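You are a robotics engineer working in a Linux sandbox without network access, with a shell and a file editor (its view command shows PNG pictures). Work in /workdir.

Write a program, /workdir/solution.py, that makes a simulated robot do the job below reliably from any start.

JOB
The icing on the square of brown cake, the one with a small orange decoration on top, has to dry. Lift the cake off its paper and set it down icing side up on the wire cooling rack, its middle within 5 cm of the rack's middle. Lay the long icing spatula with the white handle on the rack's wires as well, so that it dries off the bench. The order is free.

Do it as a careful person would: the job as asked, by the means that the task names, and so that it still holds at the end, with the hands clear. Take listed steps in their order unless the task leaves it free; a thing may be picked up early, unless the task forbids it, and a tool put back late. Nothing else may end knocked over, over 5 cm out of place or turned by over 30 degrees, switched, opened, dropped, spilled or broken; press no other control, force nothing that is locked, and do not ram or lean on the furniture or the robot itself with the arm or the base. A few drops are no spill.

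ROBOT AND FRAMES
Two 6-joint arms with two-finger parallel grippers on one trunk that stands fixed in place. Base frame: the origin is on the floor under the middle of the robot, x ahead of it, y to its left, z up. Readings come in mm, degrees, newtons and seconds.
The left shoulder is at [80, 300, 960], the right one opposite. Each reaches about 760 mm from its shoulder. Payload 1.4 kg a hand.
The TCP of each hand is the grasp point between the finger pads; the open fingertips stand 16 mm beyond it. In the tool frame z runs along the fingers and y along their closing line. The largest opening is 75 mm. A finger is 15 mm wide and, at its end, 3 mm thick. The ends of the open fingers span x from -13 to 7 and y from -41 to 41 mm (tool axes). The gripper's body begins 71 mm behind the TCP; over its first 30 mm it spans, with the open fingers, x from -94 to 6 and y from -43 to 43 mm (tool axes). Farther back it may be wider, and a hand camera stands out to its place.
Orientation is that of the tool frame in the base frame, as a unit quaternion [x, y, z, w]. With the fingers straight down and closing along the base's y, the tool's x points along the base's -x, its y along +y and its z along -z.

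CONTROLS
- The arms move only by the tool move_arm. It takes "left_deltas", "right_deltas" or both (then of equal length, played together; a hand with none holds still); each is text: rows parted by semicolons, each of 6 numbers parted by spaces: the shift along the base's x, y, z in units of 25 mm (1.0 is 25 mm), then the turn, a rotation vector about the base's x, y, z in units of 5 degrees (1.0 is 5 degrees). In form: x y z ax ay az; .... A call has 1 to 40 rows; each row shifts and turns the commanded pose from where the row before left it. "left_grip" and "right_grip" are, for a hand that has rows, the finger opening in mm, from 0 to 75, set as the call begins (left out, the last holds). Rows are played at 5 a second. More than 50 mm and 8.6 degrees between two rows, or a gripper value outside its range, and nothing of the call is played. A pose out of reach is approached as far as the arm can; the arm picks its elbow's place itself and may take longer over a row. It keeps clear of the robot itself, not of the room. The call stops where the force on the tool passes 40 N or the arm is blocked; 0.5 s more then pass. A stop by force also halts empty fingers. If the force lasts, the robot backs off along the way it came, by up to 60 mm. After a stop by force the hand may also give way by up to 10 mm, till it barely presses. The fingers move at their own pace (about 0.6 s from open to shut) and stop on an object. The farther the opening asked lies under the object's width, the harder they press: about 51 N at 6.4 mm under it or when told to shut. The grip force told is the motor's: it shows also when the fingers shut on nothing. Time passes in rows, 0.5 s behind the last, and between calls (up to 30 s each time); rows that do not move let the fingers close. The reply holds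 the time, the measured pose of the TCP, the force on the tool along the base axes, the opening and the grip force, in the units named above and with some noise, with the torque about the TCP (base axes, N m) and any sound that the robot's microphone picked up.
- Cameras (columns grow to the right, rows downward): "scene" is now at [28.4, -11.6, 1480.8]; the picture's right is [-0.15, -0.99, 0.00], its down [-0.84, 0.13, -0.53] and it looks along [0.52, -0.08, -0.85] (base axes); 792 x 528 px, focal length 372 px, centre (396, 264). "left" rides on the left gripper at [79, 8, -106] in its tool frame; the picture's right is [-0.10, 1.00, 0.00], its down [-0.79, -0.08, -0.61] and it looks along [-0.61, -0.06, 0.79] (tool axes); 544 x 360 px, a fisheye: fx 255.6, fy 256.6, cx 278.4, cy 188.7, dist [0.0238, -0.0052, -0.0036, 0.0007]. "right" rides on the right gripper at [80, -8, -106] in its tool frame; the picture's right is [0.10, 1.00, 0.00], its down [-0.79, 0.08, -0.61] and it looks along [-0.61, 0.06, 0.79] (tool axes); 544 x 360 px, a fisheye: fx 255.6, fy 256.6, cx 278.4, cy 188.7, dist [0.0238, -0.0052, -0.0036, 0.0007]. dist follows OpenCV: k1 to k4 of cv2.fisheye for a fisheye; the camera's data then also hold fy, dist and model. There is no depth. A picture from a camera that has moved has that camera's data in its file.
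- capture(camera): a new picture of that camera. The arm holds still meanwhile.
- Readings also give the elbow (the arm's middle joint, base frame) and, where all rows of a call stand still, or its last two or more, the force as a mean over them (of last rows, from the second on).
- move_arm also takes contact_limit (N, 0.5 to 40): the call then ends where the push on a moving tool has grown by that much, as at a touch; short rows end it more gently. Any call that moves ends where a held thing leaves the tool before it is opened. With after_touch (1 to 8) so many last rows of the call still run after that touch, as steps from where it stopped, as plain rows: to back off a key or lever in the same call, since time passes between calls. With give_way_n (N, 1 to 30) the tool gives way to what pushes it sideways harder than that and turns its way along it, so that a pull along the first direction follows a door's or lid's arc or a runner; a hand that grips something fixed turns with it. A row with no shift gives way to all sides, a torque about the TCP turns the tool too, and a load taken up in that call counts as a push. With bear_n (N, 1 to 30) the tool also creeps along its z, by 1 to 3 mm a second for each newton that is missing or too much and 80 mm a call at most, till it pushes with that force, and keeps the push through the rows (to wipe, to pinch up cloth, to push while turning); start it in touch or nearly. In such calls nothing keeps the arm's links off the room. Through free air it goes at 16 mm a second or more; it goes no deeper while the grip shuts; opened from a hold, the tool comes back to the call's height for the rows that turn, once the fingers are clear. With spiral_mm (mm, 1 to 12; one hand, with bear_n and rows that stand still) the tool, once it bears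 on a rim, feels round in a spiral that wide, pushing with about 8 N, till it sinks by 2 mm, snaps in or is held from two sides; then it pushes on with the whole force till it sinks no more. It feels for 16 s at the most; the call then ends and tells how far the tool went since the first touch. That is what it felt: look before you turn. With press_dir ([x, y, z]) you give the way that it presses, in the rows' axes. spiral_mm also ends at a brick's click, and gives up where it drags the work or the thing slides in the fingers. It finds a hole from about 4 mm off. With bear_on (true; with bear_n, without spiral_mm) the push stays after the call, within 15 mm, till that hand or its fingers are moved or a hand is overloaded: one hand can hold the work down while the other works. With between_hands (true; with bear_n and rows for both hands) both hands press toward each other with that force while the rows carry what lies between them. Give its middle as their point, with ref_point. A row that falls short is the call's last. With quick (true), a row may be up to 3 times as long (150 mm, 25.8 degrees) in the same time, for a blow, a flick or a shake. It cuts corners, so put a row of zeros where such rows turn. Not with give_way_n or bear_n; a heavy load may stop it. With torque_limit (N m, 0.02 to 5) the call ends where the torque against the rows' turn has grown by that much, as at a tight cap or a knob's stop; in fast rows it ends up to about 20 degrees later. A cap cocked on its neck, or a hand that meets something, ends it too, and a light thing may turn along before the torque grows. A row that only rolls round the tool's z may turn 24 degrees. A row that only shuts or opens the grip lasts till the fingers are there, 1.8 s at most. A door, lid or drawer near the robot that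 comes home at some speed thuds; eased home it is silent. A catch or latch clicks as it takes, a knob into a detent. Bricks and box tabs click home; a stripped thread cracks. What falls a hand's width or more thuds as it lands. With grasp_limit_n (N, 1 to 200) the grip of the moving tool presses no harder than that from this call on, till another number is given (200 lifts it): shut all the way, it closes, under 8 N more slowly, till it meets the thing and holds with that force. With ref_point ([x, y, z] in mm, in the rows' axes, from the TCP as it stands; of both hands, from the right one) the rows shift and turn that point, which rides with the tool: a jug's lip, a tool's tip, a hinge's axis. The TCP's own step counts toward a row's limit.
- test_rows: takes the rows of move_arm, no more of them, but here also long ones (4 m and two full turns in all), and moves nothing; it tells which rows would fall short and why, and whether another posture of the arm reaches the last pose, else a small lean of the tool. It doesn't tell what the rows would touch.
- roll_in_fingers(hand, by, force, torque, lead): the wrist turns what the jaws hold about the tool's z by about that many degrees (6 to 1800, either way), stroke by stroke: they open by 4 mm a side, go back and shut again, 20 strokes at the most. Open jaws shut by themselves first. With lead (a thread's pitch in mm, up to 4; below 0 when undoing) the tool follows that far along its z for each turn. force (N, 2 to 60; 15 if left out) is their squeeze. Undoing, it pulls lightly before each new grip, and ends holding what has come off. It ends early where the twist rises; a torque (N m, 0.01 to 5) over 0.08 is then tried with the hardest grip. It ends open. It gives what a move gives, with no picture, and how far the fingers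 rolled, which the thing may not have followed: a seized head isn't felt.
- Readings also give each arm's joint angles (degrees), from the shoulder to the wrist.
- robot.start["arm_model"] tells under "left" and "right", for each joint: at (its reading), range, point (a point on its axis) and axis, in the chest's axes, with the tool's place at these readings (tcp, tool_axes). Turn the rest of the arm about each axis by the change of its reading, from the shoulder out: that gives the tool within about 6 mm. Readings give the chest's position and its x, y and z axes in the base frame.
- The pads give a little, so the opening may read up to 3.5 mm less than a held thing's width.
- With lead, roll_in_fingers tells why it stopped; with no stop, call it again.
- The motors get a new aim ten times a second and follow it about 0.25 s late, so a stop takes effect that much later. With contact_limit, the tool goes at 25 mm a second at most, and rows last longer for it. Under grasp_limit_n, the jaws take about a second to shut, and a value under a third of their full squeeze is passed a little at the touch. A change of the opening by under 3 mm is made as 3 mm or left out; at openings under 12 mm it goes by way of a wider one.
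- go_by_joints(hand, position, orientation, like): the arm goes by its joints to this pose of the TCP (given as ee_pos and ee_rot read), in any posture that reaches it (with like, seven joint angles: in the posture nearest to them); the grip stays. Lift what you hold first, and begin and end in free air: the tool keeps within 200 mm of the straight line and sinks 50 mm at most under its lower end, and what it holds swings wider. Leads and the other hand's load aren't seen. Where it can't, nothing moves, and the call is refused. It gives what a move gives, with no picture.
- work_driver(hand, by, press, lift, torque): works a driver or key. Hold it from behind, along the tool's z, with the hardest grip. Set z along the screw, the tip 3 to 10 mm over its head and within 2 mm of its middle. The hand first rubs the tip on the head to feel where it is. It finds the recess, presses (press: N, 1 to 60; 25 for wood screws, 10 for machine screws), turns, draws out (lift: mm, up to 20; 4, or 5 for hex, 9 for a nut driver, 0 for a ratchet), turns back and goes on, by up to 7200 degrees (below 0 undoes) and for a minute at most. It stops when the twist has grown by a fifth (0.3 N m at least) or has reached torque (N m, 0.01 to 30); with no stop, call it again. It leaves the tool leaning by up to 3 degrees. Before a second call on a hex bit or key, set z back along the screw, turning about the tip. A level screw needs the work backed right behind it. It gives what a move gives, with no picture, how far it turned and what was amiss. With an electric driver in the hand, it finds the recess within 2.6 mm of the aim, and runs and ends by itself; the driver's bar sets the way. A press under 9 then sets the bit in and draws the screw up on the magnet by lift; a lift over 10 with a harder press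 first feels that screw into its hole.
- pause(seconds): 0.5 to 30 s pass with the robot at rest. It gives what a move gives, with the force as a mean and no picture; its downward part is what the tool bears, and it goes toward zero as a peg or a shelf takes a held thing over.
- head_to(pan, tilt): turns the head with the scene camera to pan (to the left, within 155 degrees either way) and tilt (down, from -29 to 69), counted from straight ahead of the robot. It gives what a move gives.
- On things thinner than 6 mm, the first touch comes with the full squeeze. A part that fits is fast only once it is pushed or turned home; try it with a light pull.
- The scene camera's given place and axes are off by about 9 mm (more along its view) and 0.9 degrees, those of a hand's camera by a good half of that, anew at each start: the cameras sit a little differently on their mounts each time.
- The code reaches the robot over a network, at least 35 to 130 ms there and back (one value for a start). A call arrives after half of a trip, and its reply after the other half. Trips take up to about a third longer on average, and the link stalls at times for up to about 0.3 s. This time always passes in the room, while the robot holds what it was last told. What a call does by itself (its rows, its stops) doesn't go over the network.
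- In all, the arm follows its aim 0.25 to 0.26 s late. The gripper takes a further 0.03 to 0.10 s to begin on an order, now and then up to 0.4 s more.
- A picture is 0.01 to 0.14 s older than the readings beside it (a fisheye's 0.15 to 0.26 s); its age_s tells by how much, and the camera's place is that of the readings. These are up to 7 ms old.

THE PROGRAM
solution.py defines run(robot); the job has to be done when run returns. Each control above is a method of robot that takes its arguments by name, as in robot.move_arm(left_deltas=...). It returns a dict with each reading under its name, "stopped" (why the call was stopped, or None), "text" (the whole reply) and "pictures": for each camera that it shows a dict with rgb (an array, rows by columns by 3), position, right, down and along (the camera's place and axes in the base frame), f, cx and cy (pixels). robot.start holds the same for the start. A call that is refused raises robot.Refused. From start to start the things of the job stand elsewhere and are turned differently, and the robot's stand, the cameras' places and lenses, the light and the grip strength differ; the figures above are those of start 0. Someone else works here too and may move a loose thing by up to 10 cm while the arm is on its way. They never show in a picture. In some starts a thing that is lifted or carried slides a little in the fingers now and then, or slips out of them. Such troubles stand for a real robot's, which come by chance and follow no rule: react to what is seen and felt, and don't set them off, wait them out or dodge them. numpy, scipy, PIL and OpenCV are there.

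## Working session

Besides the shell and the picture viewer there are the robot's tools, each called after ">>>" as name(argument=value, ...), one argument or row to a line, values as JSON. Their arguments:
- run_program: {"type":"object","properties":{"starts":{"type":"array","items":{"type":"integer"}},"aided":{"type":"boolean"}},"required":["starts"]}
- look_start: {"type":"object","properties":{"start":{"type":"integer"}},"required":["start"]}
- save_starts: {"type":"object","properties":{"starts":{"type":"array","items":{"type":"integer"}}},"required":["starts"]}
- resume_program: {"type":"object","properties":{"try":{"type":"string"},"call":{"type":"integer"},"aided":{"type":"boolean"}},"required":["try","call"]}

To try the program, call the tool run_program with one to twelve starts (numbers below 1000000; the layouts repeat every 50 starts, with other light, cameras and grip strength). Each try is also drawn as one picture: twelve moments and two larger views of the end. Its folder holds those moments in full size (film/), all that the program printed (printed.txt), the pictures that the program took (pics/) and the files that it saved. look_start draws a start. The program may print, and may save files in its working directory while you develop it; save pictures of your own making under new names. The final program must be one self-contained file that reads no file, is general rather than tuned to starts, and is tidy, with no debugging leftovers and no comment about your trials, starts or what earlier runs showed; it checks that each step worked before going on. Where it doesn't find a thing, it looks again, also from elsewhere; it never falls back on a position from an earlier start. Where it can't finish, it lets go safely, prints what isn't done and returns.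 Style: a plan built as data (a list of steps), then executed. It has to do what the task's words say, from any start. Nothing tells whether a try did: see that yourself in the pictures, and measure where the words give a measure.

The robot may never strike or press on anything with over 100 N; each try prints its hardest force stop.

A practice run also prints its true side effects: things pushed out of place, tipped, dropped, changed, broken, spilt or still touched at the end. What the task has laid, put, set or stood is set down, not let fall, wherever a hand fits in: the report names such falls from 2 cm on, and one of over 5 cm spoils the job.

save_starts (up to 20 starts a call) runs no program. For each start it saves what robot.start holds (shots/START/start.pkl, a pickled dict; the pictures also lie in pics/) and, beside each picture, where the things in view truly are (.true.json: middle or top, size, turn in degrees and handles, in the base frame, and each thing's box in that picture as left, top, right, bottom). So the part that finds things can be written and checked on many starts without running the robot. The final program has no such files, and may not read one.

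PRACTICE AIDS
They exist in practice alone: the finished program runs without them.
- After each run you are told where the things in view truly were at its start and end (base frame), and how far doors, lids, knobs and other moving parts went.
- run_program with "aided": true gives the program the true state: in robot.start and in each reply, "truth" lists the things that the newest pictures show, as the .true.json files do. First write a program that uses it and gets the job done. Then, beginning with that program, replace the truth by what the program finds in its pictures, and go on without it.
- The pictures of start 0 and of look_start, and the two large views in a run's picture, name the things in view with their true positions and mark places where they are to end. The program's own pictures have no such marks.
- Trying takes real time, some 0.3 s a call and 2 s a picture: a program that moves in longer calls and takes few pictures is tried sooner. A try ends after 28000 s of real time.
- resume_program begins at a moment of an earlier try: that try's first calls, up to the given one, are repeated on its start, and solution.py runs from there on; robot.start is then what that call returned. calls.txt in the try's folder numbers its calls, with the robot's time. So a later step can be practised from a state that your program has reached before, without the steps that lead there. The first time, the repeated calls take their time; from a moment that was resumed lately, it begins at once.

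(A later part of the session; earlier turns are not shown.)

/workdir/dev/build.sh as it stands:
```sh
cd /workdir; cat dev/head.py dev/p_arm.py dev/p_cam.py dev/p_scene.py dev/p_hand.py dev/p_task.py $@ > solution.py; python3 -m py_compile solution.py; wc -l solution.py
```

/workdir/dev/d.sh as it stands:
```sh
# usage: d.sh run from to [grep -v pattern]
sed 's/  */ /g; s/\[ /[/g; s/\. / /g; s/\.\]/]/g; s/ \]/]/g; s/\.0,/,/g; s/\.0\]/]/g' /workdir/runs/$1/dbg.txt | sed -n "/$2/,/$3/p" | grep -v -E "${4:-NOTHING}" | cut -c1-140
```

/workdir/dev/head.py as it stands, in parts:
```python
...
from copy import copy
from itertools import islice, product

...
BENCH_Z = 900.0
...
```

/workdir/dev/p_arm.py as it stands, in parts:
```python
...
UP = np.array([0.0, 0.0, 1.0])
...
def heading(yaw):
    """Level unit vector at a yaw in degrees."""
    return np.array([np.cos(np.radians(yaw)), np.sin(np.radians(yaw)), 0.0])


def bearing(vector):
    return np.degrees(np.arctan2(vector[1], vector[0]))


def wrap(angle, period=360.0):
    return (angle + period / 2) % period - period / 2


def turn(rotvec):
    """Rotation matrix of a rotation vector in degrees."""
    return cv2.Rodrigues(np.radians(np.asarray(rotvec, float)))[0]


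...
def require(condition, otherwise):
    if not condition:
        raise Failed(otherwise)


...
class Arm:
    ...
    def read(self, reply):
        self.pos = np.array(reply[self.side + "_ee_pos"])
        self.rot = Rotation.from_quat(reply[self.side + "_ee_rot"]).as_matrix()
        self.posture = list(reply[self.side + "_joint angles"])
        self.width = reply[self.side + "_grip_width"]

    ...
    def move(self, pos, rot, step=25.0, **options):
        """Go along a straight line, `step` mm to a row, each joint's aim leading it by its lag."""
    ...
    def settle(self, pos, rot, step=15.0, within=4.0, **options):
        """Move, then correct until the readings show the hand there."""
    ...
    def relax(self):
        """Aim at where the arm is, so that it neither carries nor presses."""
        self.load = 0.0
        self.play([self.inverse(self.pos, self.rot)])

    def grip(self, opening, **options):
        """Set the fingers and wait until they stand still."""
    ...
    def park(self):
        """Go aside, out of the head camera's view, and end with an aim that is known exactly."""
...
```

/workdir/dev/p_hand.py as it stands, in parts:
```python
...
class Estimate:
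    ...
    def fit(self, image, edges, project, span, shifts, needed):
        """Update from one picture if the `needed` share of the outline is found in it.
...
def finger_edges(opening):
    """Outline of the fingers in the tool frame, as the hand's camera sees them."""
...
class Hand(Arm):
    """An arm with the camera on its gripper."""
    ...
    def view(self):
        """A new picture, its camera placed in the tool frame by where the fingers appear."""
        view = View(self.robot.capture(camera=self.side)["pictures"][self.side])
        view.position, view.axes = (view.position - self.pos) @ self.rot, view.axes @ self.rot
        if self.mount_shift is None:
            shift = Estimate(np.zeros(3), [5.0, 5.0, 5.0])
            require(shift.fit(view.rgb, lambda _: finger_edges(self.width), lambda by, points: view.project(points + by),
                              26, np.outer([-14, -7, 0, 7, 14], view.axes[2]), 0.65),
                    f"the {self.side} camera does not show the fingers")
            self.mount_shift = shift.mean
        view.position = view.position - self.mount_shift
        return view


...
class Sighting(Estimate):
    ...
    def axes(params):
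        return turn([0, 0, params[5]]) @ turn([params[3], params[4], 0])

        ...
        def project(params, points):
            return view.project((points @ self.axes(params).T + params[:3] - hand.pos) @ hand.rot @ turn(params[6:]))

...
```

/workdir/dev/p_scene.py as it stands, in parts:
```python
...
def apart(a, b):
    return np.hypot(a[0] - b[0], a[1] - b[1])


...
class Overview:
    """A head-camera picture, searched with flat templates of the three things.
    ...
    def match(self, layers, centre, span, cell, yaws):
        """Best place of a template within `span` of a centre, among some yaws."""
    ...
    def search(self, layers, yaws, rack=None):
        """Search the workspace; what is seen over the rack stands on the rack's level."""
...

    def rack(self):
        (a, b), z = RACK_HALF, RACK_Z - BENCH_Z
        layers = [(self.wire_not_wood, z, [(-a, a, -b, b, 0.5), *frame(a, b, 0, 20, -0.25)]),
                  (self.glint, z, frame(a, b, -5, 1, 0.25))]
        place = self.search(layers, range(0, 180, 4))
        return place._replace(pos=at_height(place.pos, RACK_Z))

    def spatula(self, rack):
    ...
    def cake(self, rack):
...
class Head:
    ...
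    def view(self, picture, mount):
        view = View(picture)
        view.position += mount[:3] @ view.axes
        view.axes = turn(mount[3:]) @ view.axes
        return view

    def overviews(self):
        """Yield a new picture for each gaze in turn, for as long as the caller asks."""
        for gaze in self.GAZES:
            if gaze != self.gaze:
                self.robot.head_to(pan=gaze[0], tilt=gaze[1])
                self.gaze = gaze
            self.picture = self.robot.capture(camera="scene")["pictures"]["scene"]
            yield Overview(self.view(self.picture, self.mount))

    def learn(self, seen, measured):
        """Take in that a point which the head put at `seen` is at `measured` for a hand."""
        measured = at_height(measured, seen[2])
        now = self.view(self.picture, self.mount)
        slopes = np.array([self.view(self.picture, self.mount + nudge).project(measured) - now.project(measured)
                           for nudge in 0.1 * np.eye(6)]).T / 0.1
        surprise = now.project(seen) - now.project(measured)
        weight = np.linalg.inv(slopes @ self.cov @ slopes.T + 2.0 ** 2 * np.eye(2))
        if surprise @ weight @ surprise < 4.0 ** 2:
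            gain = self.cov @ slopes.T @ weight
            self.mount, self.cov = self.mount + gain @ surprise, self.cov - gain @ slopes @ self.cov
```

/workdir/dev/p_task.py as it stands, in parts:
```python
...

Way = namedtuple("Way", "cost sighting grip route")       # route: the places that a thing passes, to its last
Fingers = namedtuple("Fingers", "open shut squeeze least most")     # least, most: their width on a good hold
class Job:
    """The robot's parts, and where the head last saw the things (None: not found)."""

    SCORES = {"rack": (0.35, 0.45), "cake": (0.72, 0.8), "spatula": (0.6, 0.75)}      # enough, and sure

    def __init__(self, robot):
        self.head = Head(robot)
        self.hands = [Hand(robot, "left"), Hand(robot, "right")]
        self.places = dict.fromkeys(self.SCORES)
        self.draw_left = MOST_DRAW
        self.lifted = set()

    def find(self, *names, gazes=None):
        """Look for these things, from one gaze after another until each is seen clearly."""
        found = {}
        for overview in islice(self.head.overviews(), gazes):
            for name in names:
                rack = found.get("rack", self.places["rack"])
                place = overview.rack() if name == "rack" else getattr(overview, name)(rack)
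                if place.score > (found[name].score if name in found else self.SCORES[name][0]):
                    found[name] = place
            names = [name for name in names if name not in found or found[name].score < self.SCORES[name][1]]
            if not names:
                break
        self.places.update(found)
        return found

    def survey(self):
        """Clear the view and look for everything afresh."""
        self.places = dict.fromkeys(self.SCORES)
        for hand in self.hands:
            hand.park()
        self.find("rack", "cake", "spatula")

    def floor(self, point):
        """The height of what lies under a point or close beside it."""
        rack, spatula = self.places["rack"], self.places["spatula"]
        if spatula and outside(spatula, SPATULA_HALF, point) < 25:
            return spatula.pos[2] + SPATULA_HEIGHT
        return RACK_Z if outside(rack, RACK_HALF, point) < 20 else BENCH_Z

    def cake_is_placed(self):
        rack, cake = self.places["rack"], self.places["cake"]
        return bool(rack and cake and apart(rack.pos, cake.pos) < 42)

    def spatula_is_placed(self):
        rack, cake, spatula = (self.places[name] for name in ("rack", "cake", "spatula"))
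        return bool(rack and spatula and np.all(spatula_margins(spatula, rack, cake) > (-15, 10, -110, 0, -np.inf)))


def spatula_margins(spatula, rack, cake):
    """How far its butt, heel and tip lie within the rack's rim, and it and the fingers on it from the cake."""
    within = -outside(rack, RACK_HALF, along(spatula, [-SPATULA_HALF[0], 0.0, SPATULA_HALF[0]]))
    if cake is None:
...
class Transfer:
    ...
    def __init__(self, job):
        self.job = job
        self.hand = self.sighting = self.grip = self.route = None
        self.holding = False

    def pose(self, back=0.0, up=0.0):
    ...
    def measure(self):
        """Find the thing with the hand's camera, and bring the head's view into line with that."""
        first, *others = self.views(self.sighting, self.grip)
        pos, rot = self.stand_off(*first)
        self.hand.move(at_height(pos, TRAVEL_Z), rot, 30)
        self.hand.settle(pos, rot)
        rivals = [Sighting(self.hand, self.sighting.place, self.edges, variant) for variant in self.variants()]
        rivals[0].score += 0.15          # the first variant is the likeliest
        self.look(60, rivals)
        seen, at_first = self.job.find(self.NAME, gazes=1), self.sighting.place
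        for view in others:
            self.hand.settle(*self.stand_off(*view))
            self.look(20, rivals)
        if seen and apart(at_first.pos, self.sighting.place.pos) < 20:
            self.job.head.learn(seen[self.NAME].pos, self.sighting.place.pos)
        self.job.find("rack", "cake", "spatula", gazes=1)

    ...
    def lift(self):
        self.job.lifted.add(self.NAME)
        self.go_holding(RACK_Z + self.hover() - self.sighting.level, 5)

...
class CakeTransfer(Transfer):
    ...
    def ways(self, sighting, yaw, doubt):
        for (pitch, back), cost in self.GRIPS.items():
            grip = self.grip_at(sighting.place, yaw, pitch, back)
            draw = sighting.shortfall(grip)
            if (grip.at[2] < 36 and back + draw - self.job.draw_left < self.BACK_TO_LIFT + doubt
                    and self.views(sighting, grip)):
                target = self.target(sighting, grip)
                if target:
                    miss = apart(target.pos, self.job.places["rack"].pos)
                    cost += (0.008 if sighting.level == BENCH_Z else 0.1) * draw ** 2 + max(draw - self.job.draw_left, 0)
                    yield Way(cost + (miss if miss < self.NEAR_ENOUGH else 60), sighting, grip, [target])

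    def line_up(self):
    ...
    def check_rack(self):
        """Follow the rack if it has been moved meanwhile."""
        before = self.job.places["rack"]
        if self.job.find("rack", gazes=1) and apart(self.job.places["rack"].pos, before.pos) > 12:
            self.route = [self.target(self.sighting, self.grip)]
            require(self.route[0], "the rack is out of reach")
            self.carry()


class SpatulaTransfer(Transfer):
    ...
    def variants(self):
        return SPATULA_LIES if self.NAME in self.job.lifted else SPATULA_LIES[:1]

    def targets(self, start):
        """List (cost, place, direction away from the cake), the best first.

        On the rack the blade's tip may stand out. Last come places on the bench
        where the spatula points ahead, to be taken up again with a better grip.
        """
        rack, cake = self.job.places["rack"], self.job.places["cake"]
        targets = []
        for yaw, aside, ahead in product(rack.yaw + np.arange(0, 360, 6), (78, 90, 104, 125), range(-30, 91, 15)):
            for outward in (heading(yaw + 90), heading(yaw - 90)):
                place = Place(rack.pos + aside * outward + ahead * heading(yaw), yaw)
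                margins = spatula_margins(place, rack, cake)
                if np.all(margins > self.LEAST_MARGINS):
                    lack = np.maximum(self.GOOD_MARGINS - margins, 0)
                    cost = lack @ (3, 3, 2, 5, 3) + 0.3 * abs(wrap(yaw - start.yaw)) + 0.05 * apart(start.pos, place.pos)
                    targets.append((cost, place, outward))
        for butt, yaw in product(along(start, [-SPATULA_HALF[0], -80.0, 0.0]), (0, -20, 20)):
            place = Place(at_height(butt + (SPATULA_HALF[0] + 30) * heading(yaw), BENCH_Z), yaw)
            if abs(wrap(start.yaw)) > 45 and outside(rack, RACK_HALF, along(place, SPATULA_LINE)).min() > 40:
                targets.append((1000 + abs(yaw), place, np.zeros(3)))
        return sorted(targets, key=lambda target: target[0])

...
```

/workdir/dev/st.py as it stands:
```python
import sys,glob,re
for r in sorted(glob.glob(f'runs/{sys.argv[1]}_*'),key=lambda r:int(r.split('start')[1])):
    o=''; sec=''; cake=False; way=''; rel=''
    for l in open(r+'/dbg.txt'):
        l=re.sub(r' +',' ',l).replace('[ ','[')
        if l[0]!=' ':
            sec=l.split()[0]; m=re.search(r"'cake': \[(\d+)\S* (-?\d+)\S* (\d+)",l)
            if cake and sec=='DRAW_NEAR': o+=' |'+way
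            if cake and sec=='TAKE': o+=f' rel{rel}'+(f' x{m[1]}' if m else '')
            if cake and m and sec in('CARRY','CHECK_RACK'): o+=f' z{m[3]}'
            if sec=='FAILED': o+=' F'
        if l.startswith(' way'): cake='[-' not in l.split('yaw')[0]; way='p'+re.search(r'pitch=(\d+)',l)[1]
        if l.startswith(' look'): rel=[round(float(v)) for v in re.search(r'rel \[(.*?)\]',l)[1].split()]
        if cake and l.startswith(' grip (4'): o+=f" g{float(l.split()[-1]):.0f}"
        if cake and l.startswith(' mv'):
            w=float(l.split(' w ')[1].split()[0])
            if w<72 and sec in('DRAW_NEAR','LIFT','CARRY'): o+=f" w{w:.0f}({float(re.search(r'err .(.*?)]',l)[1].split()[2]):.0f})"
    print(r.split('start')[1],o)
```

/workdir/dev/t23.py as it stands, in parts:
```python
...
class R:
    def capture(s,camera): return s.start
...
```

```bash
cd /workdir; python3 dev/st.py 022; python3 dev/st.py 023; python3 dev/st.py 024
```

```text
0  |p56 w60(-3) rel[-9, -3, 27] x749 g61 w58(-6) z967 w58(0) z973
5  |p45 rel[-10, 0, 25] x723 g61 w58(0) z968 w58(1) z972
6  |p60 rel[-18, 1, 35] x773 g58 w53(-3) z972 w53(-3) z972
8  |p56 w57(-8) rel[-14, -1, 26] x739 g58 w58(-5) z967 w58(-1) z974
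17  |p56 rel[-10, 1, 25] x723 g58 w58(-19) w58(9) w58(-4) z967 w58(-1) z971
24  |p56 w60(-12) rel[-11, -2, 30] x756 g58 w58(1) z970 w58(-2) z967
25  |p56 w60(-4) rel[-10, -2, 26] x752 g59 w59(4) z976 w59(-2) z967
26  |p45 rel[-6, -1, 25] x723 g60 w59(0) z970 w59(0) z972
27  |p56 w60(-4) rel[-10, 0, 29] x747 g61 w57(-4) z965 w57(0) z968
28  |p56 w60(-11) rel[-11, -3, 27] x753 g58 w58(-7) w58(-0) z973 w58(0) z971
29  |p45 rel[-9, 1, 24] x723 g58 w58(2) z971 w58(3) z971 F F F F F F F
30  |p56 rel[-10, 0, 26] x723 g58 w58(-3) z968 w58(2) z973
29  |p45 rel[-11, 1, 24] x723 g61 w58(-8) w58(4) w58(-1) z969 w58(1) z971
31  |p56 w60(-11) rel[-9, -1, 28] x751 g58 w58(4) z972 w58(0) z969
32  |p56 rel[-8, 0, 26] x723 g58 w58(-5) z966 w58(0) z973
33  |p56 w57(-4) rel[-12, -2, 25] x737 g61 w61(-7) z966 w61(-1) z971
34  |p58 rel[-14, 0, 32] x773 g58 w58(18) w53(-8) w53(2) z971 w53(-1) z963
51  |p56 w60(0) rel[-9, 0, 28] x755 g58 w58(4) z972 w58(3) z970
52  |p56 w60(-4) rel[-10, -1, 25] x744 g57 w56(-14) w56(-8) z968 w56(-5) z968
53  |p56 w60(-4) rel[-13, -1, 27] x758 g58 w58(1) z970 w58(-6) z962
54  |p56 rel[-15, 0, 28] x773 g58 w58(-4) z964 w58(-5) z966
57  |p45 rel[-10, 1, 24] x723 g61 w58(1) z972 w58(-1) z972
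59  |p56 w60(-11) rel[-12, -3, 26] x755 g60 w60(0) z972 w60(-4) z967
60  |p56 w59(-4) rel[-12, -3, 24] x760 g61 w60(10) w60(-19) w60(0) z973 w60(3) z976
61  |p56 w61(-3) rel[-9, -2, 27] x744 g60 w53(-8) w53(4) w53(-3) z968 w53(-2) z968
62  |p56 w56(-4) rel[-11, 0, 29] x759 g57 w57(7) z975 w57(2) z969
63  |p56 w56(-3) rel[-11, -2, 26] x734 g54 w54(-12) w54(-3) z972 w54(-2) z971 F
64  |p56 w57(-7) rel[-14, -1, 24] x735 g58 w58(-8) w58(13) w58(9) w58(-0) z971 w58(-2) z973
65  |p56 w61(-6) rel[-10, -1, 28] x736 g61 w61(-5) z966 w61(0) z970 |p45 rel[5, -2, 23] x598 g58 w58(-0) z972 w58(1) z972
66  |p45 rel[-14, 0, 25] x723 g58 w58(-3) z971 w58(1) z977 F
68  |p56 w60(-8) rel[-11, 1, 28] x753 g60 w57(0) z970 w57(3) z971
69  |p56 w60(-3) rel[-11, -2, 26] x743 g60 w57(-2) z969 w57(-2) z971
70  |p56 rel[-17, 2, 26] x773 g58 w58(-6) z965 w58(-6) z966
71  |p56 w59(-4) rel[-11, -1, 26] x740 g58 w58(-5) z966 w58(-6) z966 F
72  |p56 rel[-12, 2, 27] x773 g58 w58(-6) z962 w58(-4) z965 F
73  |p56 w60(-11) rel[-10, -1, 29] x752 g58 w58(-2) z967 w58(-3) z965 F
```

```bash
cd /workdir; for s in 63 66 71 72 73 61 62; do echo == $s; sh dev/d.sh 024_start$s ^REACH_ROUND '^SURVEY\|^SET_DOWN' ' rack | cake ' | sed "s/'cake': [^]]*], //; s/, 'rack.*//" | head -11 | cut -c1-120; done
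```

```text
== 63
REACH_ROUND call 70 
 mv 71 r [553.5 -341.7 946.9] err [-2.4 -0.4 -1.6] [0.2 0.4 -0.2] el 86.5 w 74.9 0.14
 look 72 1.00 [608.1 -340.3 900 0 -0.1 5.1 0.4 3.2 -2.9] rel [-56.9 3.3 45.4] [608, -339, 915]
 mv 73 r [554.3 -345.1 922.4] err [-0.5 0.2 -0.8] [0.2 0.2 -0] el 90.0 w 55.0 0.13
TAKE call 73 {'tula': [608, -339, 915]
 grip (0,) 27.4
LIFT call 75 {'tula': [609, -338, 915]
 STOP stopped in row 7 (right hand): the held thing left the tool; the commanded pose is now the measured one
FAILED
GIVE_UP call 76 {'tula': [610, -339, 915]
 grip (np.float64(45.0),) 45.4
== 66
REACH_ROUND call 53 
 mv 54 r [550.1 -250.8 959.7] err [-1.6 -0.1 -3.4] [0.2 0.5 -0.2] el 102.1 w 75.1 0.17
 look 55 0.99 [603.2 -255.5 911.5 0.1 -0.1 -8.4 1.2 5.9 0.9] rel [-54.7 -3.4 44.9] [606, -258, 915]
 mv 56 r [549.8 -247.7 933.9] err [-1.2 0.3 -0.8] [-0.1 0.4 -0] el 105.4 w 55.1 0.13
TAKE call 56 {'tula': [606, -258, 915]
 grip (0,) 27.3
LIFT call 58 {'tula': [606, -258, 915]
 STOP stopped in row 11 (right hand): the held thing left the tool; the commanded pose is now the measured one
FAILED
GIVE_UP call 59 {'tula': [608, -271, 915]
 grip (np.float64(45.0),) 44.9
== 71
REACH_ROUND call 72 
 mv 73 r [653.6 -267.8 966.5] err [-0.4 -0.2 -5.2] [-0.2 0.5 0] el 45.3 w 75.0 0.18
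 mv 74 r [653.8 -267.8 968.5] err [-0.2 -0 3.6] [-0.1 -0.1 -0.1] el 43.4 w 75.0 0.18
 mv 75 r [653.8 -267.8 966.3] err [-0.5 0.1 -2.3] [-0.1 0.3 0.1] el 44.9 w 75.0 0.19
 look 76 1.00 [694.7 -304.3 898 0 -0.1 -41.3 1.6 1.1 -0.5] rel [-55.1 0.2 66.1] [695, -302, 915]
 mv 77 r [654.1 -268.7 920.4] err [-0.1 -0.8 -2.7] [-0.2 0.1 -0.1] el 57.8 w 55.0 0.19
TAKE call 77 {'tula': [695, -302, 915]
 grip (0,) 27.4
LIFT call 79 {'tula': [694, -303, 915]
 mv 80 r [654.1 -268.7 968.4] err [0.6 0.9 -0.1] [0.2 -0.3 0.2] el 46.1 w 27.4 0.19
CARRY call 80 {'tula': [695, -302, 966]
== 72
REACH_ROUND call 53 
 mv 54 r [546 -332.6 951.8] err [-2.3 -0.3 -2.5] [0.2 0.3 -0.1] el 101.7 w 75.0 0.17
 look 55 0.99 [600 -328.1 900.8 0 -0.1 4.4 -0 2.9 0.4] rel [-56.5 -0.5 48.5] [599, -329, 915]
 mv 56 r [546.2 -332.2 923.3] err [-2.1 -0.7 -1.4] [-0.1 0.2 -0.2] el 105.6 w 55.0 0.18
TAKE call 56 {'tula': [599, -329, 915]
 grip (0,) 27.4
LIFT call 58 {'tula': [599, -330, 915]
 STOP stopped in row 11 (right hand): the held thing left the tool; the commanded pose is now the measured one
FAILED
GIVE_UP call 59 {'tula': [608, -333, 915]
 grip (np.float64(45.0),) 44.6
== 73
REACH_ROUND call 66 
 mv 67 r [453.3 -222.6 938.9] err [-0.4 -0.3 -2.2] [-0.1 0.6 -0.1] el 111.5 w 74.9 0.10
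 look 68 1.00 [505.6 -206 891.8 0 -0.1 17.1 -0.9 1 -0.3] rel [-55.3 -0.7 45] [505, -206, 915]
 mv 69 r [454 -221.9 914.2] err [-0.3 0.2 -0.7] [-0 0.4 0.1] el 115.1 w 55.1 0.10
TAKE call 69 {'tula': [505, -206, 915]
 grip (0,) 27.4
LIFT call 71 {'tula': [506, -208, 915]
 mv 72 r [454 -221.9 962.2] err [0.7 0.6 0.5] [0.1 -0.2 -0.1] el 107.1 w 27.4 0.10
CARRY call 72 {'tula': [505, -207, 964]
 STOP stopped in row 4 (right hand): the held thing left the tool; the commanded pose is now the measured one
FAILED
== 61
REACH_ROUND call 63 
 mv 64 r [631.9 -278.1 948.8] err [0.9 0.5 1.3] [-0.2 -0.3 -0] el 41.1 w 74.9 0.20
 look 65 1.00 [678.7 -307 900.7 0.1 -0.1 -32.2 1.7 3 0.2] rel [-54.4 0.5 49.5] [679, -306, 915]
 mv 66 r [632.9 -278.2 923.1] err [-0.6 -0.5 -1] [0 0.2 -0.1] el 49.9 w 55.1 0.20
TAKE call 66 {'tula': [679, -306, 915]
 grip (0,) 27.4
LIFT call 68 {'tula': [679, -306, 915]
 mv 69 r [632.1 -277.7 971.1] err [1.4 1.3 1.2] [0.5 -0.6 0.1] el 31.7 w 27.4 0.20
CARRY call 69 {'tula': [680, -306, 966]
 mv 71 r [537.4 -152.1 971.2] err [0.9 -0.7 -3.6] [-0 0.3 0.1] el 80.5 w 27.4 0.27
 mv 72 r [531.7 -122.7 971.2] err [0.7 -0.8 -0.4] [0 -0.3 0.5] el 79.2 w 27.4 0.34
== 62
REACH_ROUND call 66 
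 mv 67 r [648.3 -387.3 949] err [-3.5 2.7 -3.2] [0.3 0.6 0.4] el 61.0 w 75.0 0.11
 mv 68 r [649.7 -388.3 950.3] err [-1.9 2.3 1.9] [0.2 -0.3 -0] el 59.9 w 75.0 0.16
 look 69 0.96 [703 -387.8 898.2 0 -0.1 2.5 0.2 1.7 1.2] rel [-55 4.2 54.1] [703, -386, 915]
 mv 70 r [649 -390.1 920.6] err [-1.9 1.9 -0.5] [-0.3 -0 -0] el 66.3 w 55.0 0.26
TAKE call 70 {'tula': [703, -386, 915]
 grip (0,) 27.4
LIFT call 72 {'tula': [703, -384, 915]
 mv 73 r [649 -390.1 968.6] err [-1.2 0.6 -2.7] [-0.1 -0 -0.1] el 56.0 w 27.4 0.28
CARRY call 73 {'tula': [703, -385, 962]
 mv 74 r [463 -120.3 968.4] err [-1 4.4 0.3] [0.3 0 0.5] el 77.3 w 27.0 0.09
```

```bash
cd /workdir; cat > dev/x_slip.py <<'E'


np.set_printoptions(precision=0, suppress=True, linewidth=200)
def run(robot):
    h = Hand(robot, "right")
    robot.capture(camera="right")
    p0, r0 = h.pos.copy(), h.rot.copy()
    def tr():
        r = robot.pause(seconds=0.5)
        return [t.get('centre') for t in r['truth'] if 'spatula' in t['name'] and 'centre' in t], r['right_grip_width']
    for dz in ([-5] if abs(p0[0] - 549) < 10 else [2, 4, 6, 8]):
        h.settle(p0 + dz * UP, r0, 4, within=1.5)
        at = h.pos[2] - p0[2]
        try:
            h.grip(0, grasp_limit_n=40); h.load = .9
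            print(dz, round(at, 1), tr(), end=' ')
            h.move(p0 + 48 * UP, r0, 5); print(tr(), end=' ')
            h.move(p0 + [-40, 20, 48], r0, 14); h.move(p0 + 48 * UP, r0, 14); print(tr())
            h.move(p0 + (dz - 4) * UP, r0, 4); h.relax(); h.grip(55)
        except Failed as e:
            print(e); return
E
sh dev/build.sh dev/x_slip.py
```

```text
1138 solution.py
```

>>> resume_program(
  try="024_start66",
  call=56,
  aided=true,
)

```text
start 66: the program ran to its end; ended at 110 s after 6 calls; force stops 0; side effects: icing spatula was let fall 3 cm into its place; picture: runs/025_start66/film.png
truly, at the start (base frame, mm): pumpkin cake middle [723.0, 353.0, 925.0]; cooling rack top [578.0, 15.0, 918.0], turned -90.0 degrees; icing spatula middle [606.0, -258.0, 915.0], turned -7.0 degrees; cooling rack middle [578.0, 15.0, 909.0], turned -90.0 degrees
truly, at the end (base frame, mm): pumpkin cake middle [599.0, 14.0, 942.0]; cooling rack top [578.0, 15.0, 918.0], turned -90.0 degrees; icing spatula middle [611.0, -248.0, 915.0], turned 1.0 degrees; cooling rack middle [578.0, 15.0, 909.0], turned -90.0 degrees; cinnamon roll middle [452.0, 739.0, 929.0]; crumpled rag middle [934.0, -88.0, 916.0], its own corners [[977.0, 3.0, 901.0], [901.0, -85.0, 901.0], [876.0, -176.0, 901.0], [1030.0, -118.0, 902.0]], 38% lying open
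-5 -4.1 ([[607.0, -258.0, 915.0]], 27.3) stopped in row 12 (right hand): the held thing left the tool; the commanded pose is now the measured one
```

>>> resume_program(
  try="024_start61",
  call=66,
  aided=true,
)

```text
start 61: the program ran to its end; ended at 180 s after 23 calls; force stops 0; side effects: none; picture: runs/026_start61/film.png
truly, at the start (base frame, mm): pumpkin cake middle [773.0, 353.0, 925.0]; cooling rack top [580.0, -25.0, 918.0], turned -168.0 degrees; icing spatula middle [679.0, -306.0, 915.0], turned -31.0 degrees; cooling rack middle [580.0, -25.0, 909.0], turned -168.0 degrees; flour sack middle [455.0, 540.0, 553.0], turned -90.0 degrees
truly, at the end (base frame, mm): pumpkin cake middle [576.0, -25.0, 942.0]; cooling rack top [580.0, -25.0, 918.0], turned -168.0 degrees; icing spatula middle [675.0, -325.0, 915.0], turned -41.0 degrees; cooling rack middle [580.0, -25.0, 909.0], turned -168.0 degrees; cinnamon roll middle [502.0, 739.0, 929.0]; crumpled rag middle [984.0, -88.0, 916.0], its own corners [[1027.0, 3.0, 901.0], [951.0, -85.0, 901.0], [926.0, -176.0, 901.0], [1080.0, -118.0, 902.0]], 38% lying open
2 1.8 ([[679.0, -306.0, 915.0]], 27.4) ([[680.0, -307.0, 965.0]], 27.4) ([[681.0, -308.0, 967.0]], 27.4)
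4 4.4 ([[681.0, -309.0, 915.0]], 27.1) stopped in row 10 (right hand): the held thing left the tool; the commanded pose is now the measured one
```

```bash
cd /workdir; sed -i 's/for dz in .*/for dz in (8, 11, -8, -12, 14):/' dev/x_slip.py; sh dev/build.sh dev/x_slip.py; grep -n ^TAKE runs/024_start68/dbg.txt runs/024_start70/dbg.txt | cut -c1-60
```

```text
1138 solution.py
runs/024_start68/dbg.txt:41:TAKE call 34 {'cake': [753.0, 30
runs/024_start68/dbg.txt:84:TAKE call 64 {'cake': [627.0, 2.
runs/024_start70/dbg.txt:37:TAKE call 27 {'cake': [773.0, 35
runs/024_start70/dbg.txt:81:TAKE call 58 {'cake': [668.0, 58
```

>>> resume_program(
  try="024_start61",
  call=66,
  aided=true,
)

```text
start 61: the program ran to its end; ended at 181 s after 23 calls; force stops 0; side effects: none; picture: runs/027_start61/film.png
truly, at the start (base frame, mm): pumpkin cake middle [773.0, 353.0, 925.0]; cooling rack top [580.0, -25.0, 918.0], turned -168.0 degrees; icing spatula middle [679.0, -306.0, 915.0], turned -31.0 degrees; cooling rack middle [580.0, -25.0, 909.0], turned -168.0 degrees; flour sack middle [455.0, 540.0, 553.0], turned -90.0 degrees
truly, at the end (base frame, mm): pumpkin cake middle [576.0, -25.0, 942.0]; icing spatula middle [684.0, -312.0, 915.0], turned -34.0 degrees; cooling rack middle [580.0, -25.0, 909.0], turned -168.0 degrees; cinnamon roll middle [502.0, 739.0, 929.0]; crumpled rag middle [984.0, -88.0, 916.0], its own corners [[1027.0, 3.0, 901.0], [951.0, -85.0, 901.0], [926.0, -176.0, 901.0], [1080.0, -118.0, 902.0]], 38% lying open
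8 8.3 ([[678.0, -306.0, 915.0]], 27.1) ([[680.0, -306.0, 959.0]], 26.7) ([[680.0, -307.0, 960.0]], 26.7)
11 2.9 ([[680.0, -310.0, 915.0]], 27.4) stopped in row 9 (right hand): the held thing left the tool; the commanded pose is now the measured one
```

>>> resume_program(
  try="024_start62",
  call=70,
  aided=true,
)

```text
start 62: the program ran to its end; ended at 229 s after 59 calls; force stops 0; side effects: icing spatula was let fall 3 cm into its place; picture: runs/028_start62/film.png
truly, at the start (base frame, mm): pumpkin cake middle [773.0, 303.0, 925.0]; cooling rack top [601.0, -95.0, 918.0], turned 119.0 degrees; icing spatula middle [703.0, -386.0, 915.0], turned 3.0 degrees; cooling rack middle [601.0, -95.0, 909.0], turned 119.0 degrees; flour sack middle [455.0, 490.0, 553.0], turned -90.0 degrees; cinnamon roll middle [502.0, 689.0, 929.0]
truly, at the end (base frame, mm): pumpkin cake middle [604.0, -94.0, 942.0]; cooling rack top [601.0, -95.0, 918.0], turned 119.0 degrees; icing spatula middle [713.0, -425.0, 914.0], turned -20.0 degrees; cooling rack middle [601.0, -95.0, 909.0], turned 119.0 degrees; cinnamon roll middle [502.0, 689.0, 929.0]; crumpled rag middle [984.0, -138.0, 916.0], its own corners [[1027.0, -47.0, 901.0], [951.0, -135.0, 901.0], [926.0, -226.0, 901.0], [1080.0, -168.0, 902.0]], 38% lying open
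8 7.8 ([[703.0, -384.0, 915.0]], 27.0) ([[702.0, -385.0, 947.0]], 27.0) ([[702.0, -387.0, 945.0]], 27.0)
11 6.9 ([[708.0, -385.0, 915.0]], 27.0) ([[709.0, -385.0, 946.0]], 27.0) ([[709.0, -387.0, 948.0]], 26.9)
-8 -3.9 ([[714.0, -386.0, 915.0]], 27.2) ([[710.0, -385.0, 956.0]], 27.0) ([[712.0, -389.0, 959.0]], 27.0)
-12 -3.4 ([[724.0, -382.0, 915.0]], 27.0) stopped in row 19 (right hand): the held thing left the tool; the commanded pose is now the measured one
```

```bash
cd /workdir; cat > dev/jump.py <<'E'
import sys,glob,re,ast,numpy as np
for r in sorted(glob.glob(f'runs/{sys.argv[1]}_*/dbg.txt')):
    last={}; prev=''; cake=True; out=[]
    for l in open(r):
        if l.startswith('   way'): cake='[-' not in l.replace(' ','').split('yaw')[0]
        m=re.match(r'([A-Z_]+) call (\d+) ?(\{.*\})?',l)
        if not m: continue
        for k,v in ast.literal_eval(m[3] or '{}').items():
            own=(k=='cake')==cake and k!='rack' and prev in('LIFT','CARRY','SET_DOWN','CHECK_RACK','DRAW_NEAR','GIVE_UP')
            if k in last and not own and np.linalg.norm(np.subtract(v,last[k]))>float(sys.argv[2]): out.append(f'{prev}@{m[2]} {k} {np.subtract(v,last[k])}')
            last[k]=v
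        prev=m[1]
    if out: print(r[5:-8],out)
E
python3 dev/jump.py '0[12]?' 8
```

```text
011_start0 ['SURVEY@108 cake [-21. -12.   0.]']
```

```bash
cd /workdir; python3 - <<'E'
import glob,re,ast,numpy as np
D={}
for r in sorted(glob.glob('runs/0[12]?_*/dbg.txt')):
    s=int(re.search(r'start(\d+)',r)[1])
    for l in open(r):
        m=re.match(r'CHOOSE_HAND call (\d+) ?(\{.*\})',l)
        if m and int(m[1])<12:
            for k,v in ast.literal_eval(m[2]).items(): D.setdefault((s%50,k),{})[r[5:-8]]=tuple(v)
            break
for k,v in sorted(D.items()):
    if np.ptp(list(v.values()),axis=0).max()>4: print(k,v)
print(len(D))
E
cat > dev/x_side.py <<'E'


_job = run
def run(robot):
    h = Hand(robot, "right")
    robot.capture(camera="right")
    p0, r0 = h.pos.copy(), h.rot.copy()
    axis = heading(bearing(r0[:, 2]))
    try:
        h.grip(0, grasp_limit_n=40); h.load = .9
        h.move(p0 + 48 * UP, r0, 8)
        h.move(p0 + 50 * UP - 60 * axis, turn(-50 * axis) @ r0, 14)
        print(h.posture, h.pos)
        h.grip(60)
    except Failed as e: print(e)
    h.move(h.pos + 60 * UP, r0)
    h.park()
    r = robot.capture(camera="scene")
    print([t for t in r['truth'] if 'spatula' in t['name']])
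E
sh dev/build.sh dev/x_side.py
```

```text
97
1136 solution.py
```

>>> resume_program(
  try="024_start68",
  call=64,
  aided=true,
)

```text
start 68: the program ran to its end; ended at 131 s after 12 calls; force stops 0; side effects: none; picture: runs/029_start68/film.png
truly, at the start (base frame, mm): pumpkin cake middle [773.0, 303.0, 925.0]; cooling rack top [622.0, 0.0, 918.0], turned 150.0 degrees; icing spatula middle [600.0, -303.0, 915.0], turned 2.0 degrees; flour sack middle [455.0, 490.0, 553.0], turned -90.0 degrees; cooling rack middle [622.0, 0.0, 909.0], turned 150.0 degrees; cinnamon roll middle [502.0, 689.0, 929.0]
truly, at the end (base frame, mm): pumpkin cake middle [627.0, 2.0, 942.0]; cooling rack top [622.0, 0.0, 918.0], turned 150.0 degrees; icing spatula middle [543.0, -314.0, 915.0], turned 6.0 degrees; cinnamon roll middle [502.0, 689.0, 929.0]
[17.2, 14.3, 0.0, 111.6, 13.3, 136.5, -24.6] [ 484.6 -308.2  962.2]
[{'name': 'icing spatula', 'centre': [543.0, -314.0, 915.0], 'size': [331.0, 29.0, 30.0], 'yaw': 6.0, 'tilt': 4, 'foot_top_z': [887.0, 943.0]}]
```

```bash
cd /workdir; sed -i 's/turn(-50 \* axis)/turn(-78 * axis)/; s/p0 + 50 \* UP - 60/p0 + 30 * UP - 60/' dev/x_side.py; sh dev/build.sh dev/x_side.py
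```

```text
1136 solution.py
```

>>> resume_program(
  try="024_start68",
  call=64,
  aided=true,
)

```text
start 68: the program ran to its end; ended at 135 s after 12 calls; force stops 0; side effects: none; picture: runs/030_start68/film.png
truly, at the start (base frame, mm): pumpkin cake middle [773.0, 303.0, 925.0]; cooling rack top [622.0, 0.0, 918.0], turned 150.0 degrees; icing spatula middle [600.0, -303.0, 915.0], turned 2.0 degrees; flour sack middle [455.0, 490.0, 553.0], turned -90.0 degrees; cooling rack middle [622.0, 0.0, 909.0], turned 150.0 degrees; cinnamon roll middle [502.0, 689.0, 929.0]
truly, at the end (base frame, mm): pumpkin cake middle [627.0, 2.0, 942.0]; cooling rack top [622.0, 0.0, 918.0], turned 150.0 degrees; icing spatula middle [550.0, -331.0, 915.0], turned 9.0 degrees; cinnamon roll middle [502.0, 689.0, 929.0]
[22.4, 27.0, 0.0, 124.2, -33.8, 158.1, -58.6] [ 484.9 -307.3  942.8]
[{'name': 'icing spatula', 'centre': [550.0, -331.0, 915.0], 'size': [331.0, 29.0, 30.0], 'yaw': 9.0, 'tilt': 4, 'foot_top_z': [887.0, 943.0]}]
```

>>> resume_program(
  try="024_start62",
  call=70,
  aided=true,
)

```text
start 62: the program ran to its end; ended at 161 s after 12 calls; force stops 0; side effects: none; picture: runs/031_start62/film.png
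truly, at the start (base frame, mm): pumpkin cake middle [773.0, 303.0, 925.0]; cooling rack top [601.0, -95.0, 918.0], turned 119.0 degrees; icing spatula middle [703.0, -386.0, 915.0], turned 3.0 degrees; cooling rack middle [601.0, -95.0, 909.0], turned 119.0 degrees; flour sack middle [455.0, 490.0, 553.0], turned -90.0 degrees; cinnamon roll middle [502.0, 689.0, 929.0]
truly, at the end (base frame, mm): pumpkin cake middle [605.0, -91.0, 942.0]; cooling rack top [602.0, -92.0, 918.0], turned 121.0 degrees; icing spatula middle [648.0, -427.0, 915.0], turned -2.0 degrees; cinnamon roll middle [502.0, 689.0, 929.0]
[6.3, 38.4, 0.0, 110.2, -46.2, 136.9, -73.4] [ 586.6 -393.2  942.7]
[{'name': 'icing spatula', 'centre': [648.0, -427.0, 915.0], 'size': [331.0, 29.0, 30.0], 'yaw': -2.0, 'tilt': 4, 'foot_top_z': [887.0, 943.0]}]
```

```bash
cd /workdir; python3 - <<'E'
def edit(p, *pairs):
    s=open(p).read()
    for a,b in pairs:
        assert s.count(a)==1,(p,a,s.count(a))
        s=s.replace(a,b)
    open(p,'w').write(s)
s=open('dev/p_task.py').read()
old=s[s.index("    def find(self, *names"):s.index("    def floor(self")]
edit('dev/p_task.py',
("        self.lifted = set()\n","        self.handled = {}                # for each thing that has been lifted: whether it was then set down\n"),
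(old,'''    def survey(self):
        """Clear the view and look for everything afresh, from one gaze after another until all is seen clearly."""
        self.places = dict.fromkeys(self.SCORES)
        for hand in self.hands:
            hand.park()
        to_beat = {name: enough for name, (enough, _) in self.SCORES.items()}
        for gaze in self.head.GAZES:
            overview = self.head.overview(gaze)
            for name in to_beat:
                place = overview.find(name, self.places["rack"])
                if place.score > to_beat[name]:
                    self.places[name], to_beat[name] = place, place.score
            to_beat = {name: score for name, score in to_beat.items() if score < self.SCORES[name].sure}
            if not to_beat:
                break

    def glance(self, *names):
        """Look once, past the working arm. Note and return those of the things that are seen clearly."""
        overview, seen = self.head.overview(), {}
        for name in names:
            place = overview.find(name, self.places["rack"])
            if place.score > self.SCORES[name].sure:
                seen[name] = self.places[name] = place
        return seen

'''),
('''    SCORES = {"rack": (0.35, 0.45), "cake": (0.72, 0.8), "spatula": (0.6, 0.75)}      # enough, and sure
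''','''    SCORES = {"rack": Score(0.35, 0.45), "cake": Score(0.72, 0.8), "spatula": Score(0.6, 0.7)}
'''),
('''Way = namedtuple(''','''Score = namedtuple("Score", "enough sure")
Way = namedtuple('''),
('''        return bool(rack and cake and apart(rack.pos, cake.pos) < 42)''','''        return bool(rack and cake and self.handled.get("cake", True) and apart(rack.pos, cake.pos) < 42)'''),
('''        return bool(rack and spatula and np.all(spatula_margins(spatula, rack, cake) > (-15, 10, -110, 0, -np.inf)))''',
'''        return bool(rack and spatula and self.handled.get("spatula", True)
                    and np.all(spatula_margins(spatula, rack, cake) > (-15, 10, -110, 0, -np.inf)))'''),
('self.job.find(self.NAME, gazes=1)','self.job.glance(self.NAME)'),
('self.job.find("rack", "cake", "spatula", gazes=1)','self.job.glance("rack", "cake", "spatula")'),
('self.job.find("rack", gazes=1)','self.job.glance("rack")'),
('self.job.lifted.add(self.NAME)','self.job.handled[self.NAME] = False'),
('''                self.holding = False
                return''','''                self.holding, self.job.handled[self.NAME] = False, True
                return'''),
('in self.job.lifted','in self.job.handled'),
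('''                    cost += (0.008 if sighting.level == BENCH_Z else 0.1) * draw ** 2 + max(draw - self.job.draw_left, 0)
                    yield Way(cost + (miss if miss < self.NEAR_ENOUGH else 60), sighting, grip, [target])''',
'''                    cost += (0.008 if sighting.level == BENCH_Z else 0.1) * draw ** 2
                    cost += max(draw - self.job.draw_left, 0) + (miss if miss < self.NEAR_ENOUGH else 60)
                    yield Way(cost, sighting, grip, [target])'''),
('''                    lack = np.maximum(self.GOOD_MARGINS - margins, 0)
                    cost = lack @ (3, 3, 2, 5, 3) + 0.3 * abs(wrap(yaw - start.yaw)) + 0.05 * apart(start.pos, place.pos)
''','''                    cost = np.maximum(self.GOOD_MARGINS - margins, 0) @ (3, 3, 2, 5, 3)
                    cost += 0.3 * abs(wrap(yaw - start.yaw)) + 0.05 * apart(start.pos, place.pos)
'''))
s=open('dev/p_scene.py').read()
old=s[s.index("    def overviews(self)"):s.index("    def learn(self")]
edit('dev/p_scene.py',(old,'''    def overview(self, gaze=GAZES[0]):
        if gaze != self.gaze:
            self.robot.head_to(pan=gaze[0], tilt=gaze[1])
            self.gaze = gaze
        self.picture = self.robot.capture(camera="scene")["pictures"]["scene"]
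        return Overview(self.view(self.picture, self.mount))

'''),
('''    def rack(self):
''','''    def find(self, name, rack):
        return self.rack() if name == "rack" else self.cake(rack) if name == "cake" else self.spatula(rack)

    def rack(self):
'''))
edit('dev/head.py',('from itertools import islice, product','from itertools import product'))
E
sh dev/build.sh dev/x_dbg.py; awk 'length>120{print FILENAME": "FNR": "length}' dev/head.py dev/p_*.py
python3 - <<'E'
import glob,re,numpy as np
D={}
for r in sorted(glob.glob('/workdir/runs/02[234]_*/dbg.txt')):
    sec='';cake=True
    for l in open(r):
        if l[0]!=' ': sec=l.split()[0]
        if l.startswith('   way'): cake='[-' not in l.replace(' ','').split('yaw')[0]
        m=re.match(r'   (rack|cake|spat) .* s([\d.-]+)',l)
        if m: D.setdefault((sec,m[1],cake if sec=='MEASURE' else ''),[]).append(float(m[2]))
for k,v in sorted(D.items(),key=str): print(k,len(v),np.percentile(v,[0,5,25,50,100]).round(2))
E
```

```text
1173 solution.py
dev/p_hand.py: 181: 121
('CHECK_RACK', 'rack', '') 37 [0.38 0.46 0.51 0.54 0.64]
('MEASURE', 'cake', False) 47 [0.86 0.95 1.02 1.04 1.08]
('MEASURE', 'cake', True) 74 [0.5  0.52 0.54 0.72 1.03]
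('MEASURE', 'rack', False) 47 [0.53 0.59 0.71 0.74 0.8 ]
('MEASURE', 'rack', True) 37 [0.3  0.61 0.72 0.79 0.85]
('MEASURE', 'spat', False) 94 [0.33 0.51 0.71 0.86 0.97]
('MEASURE', 'spat', True) 37 [0.41 0.88 0.94 0.97 0.98]
('SURVEY', 'cake', '') 120 [0.83 0.87 0.97 1.02 1.08]
('SURVEY', 'rack', '') 120 [0.48 0.57 0.67 0.72 0.86]
('SURVEY', 'spat', '') 124 [0.73 0.84 0.94 0.97 1.  ]
```

```bash
cd /workdir; python3 - <<'E'
p='dev/p_hand.py'; s=open(p).read()
old=s[s.index("            require(shift.fit("):s.index("            self.mount_shift = shift.mean")]
s=s.replace(old,'''            found = shift.fit(view.rgb, lambda _: finger_edges(self.width),
                              lambda by, points: view.project(points + by),
                              span=26, shifts=np.outer([-14, -7, 0, 7, 14], view.axes[2]), needed=0.65)
            require(found, f"the {self.side} camera does not show the fingers")
''')
open(p,'w').write(s)
E
sh dev/build.sh dev/x_dbg.py
```

```text
1174 solution.py
```

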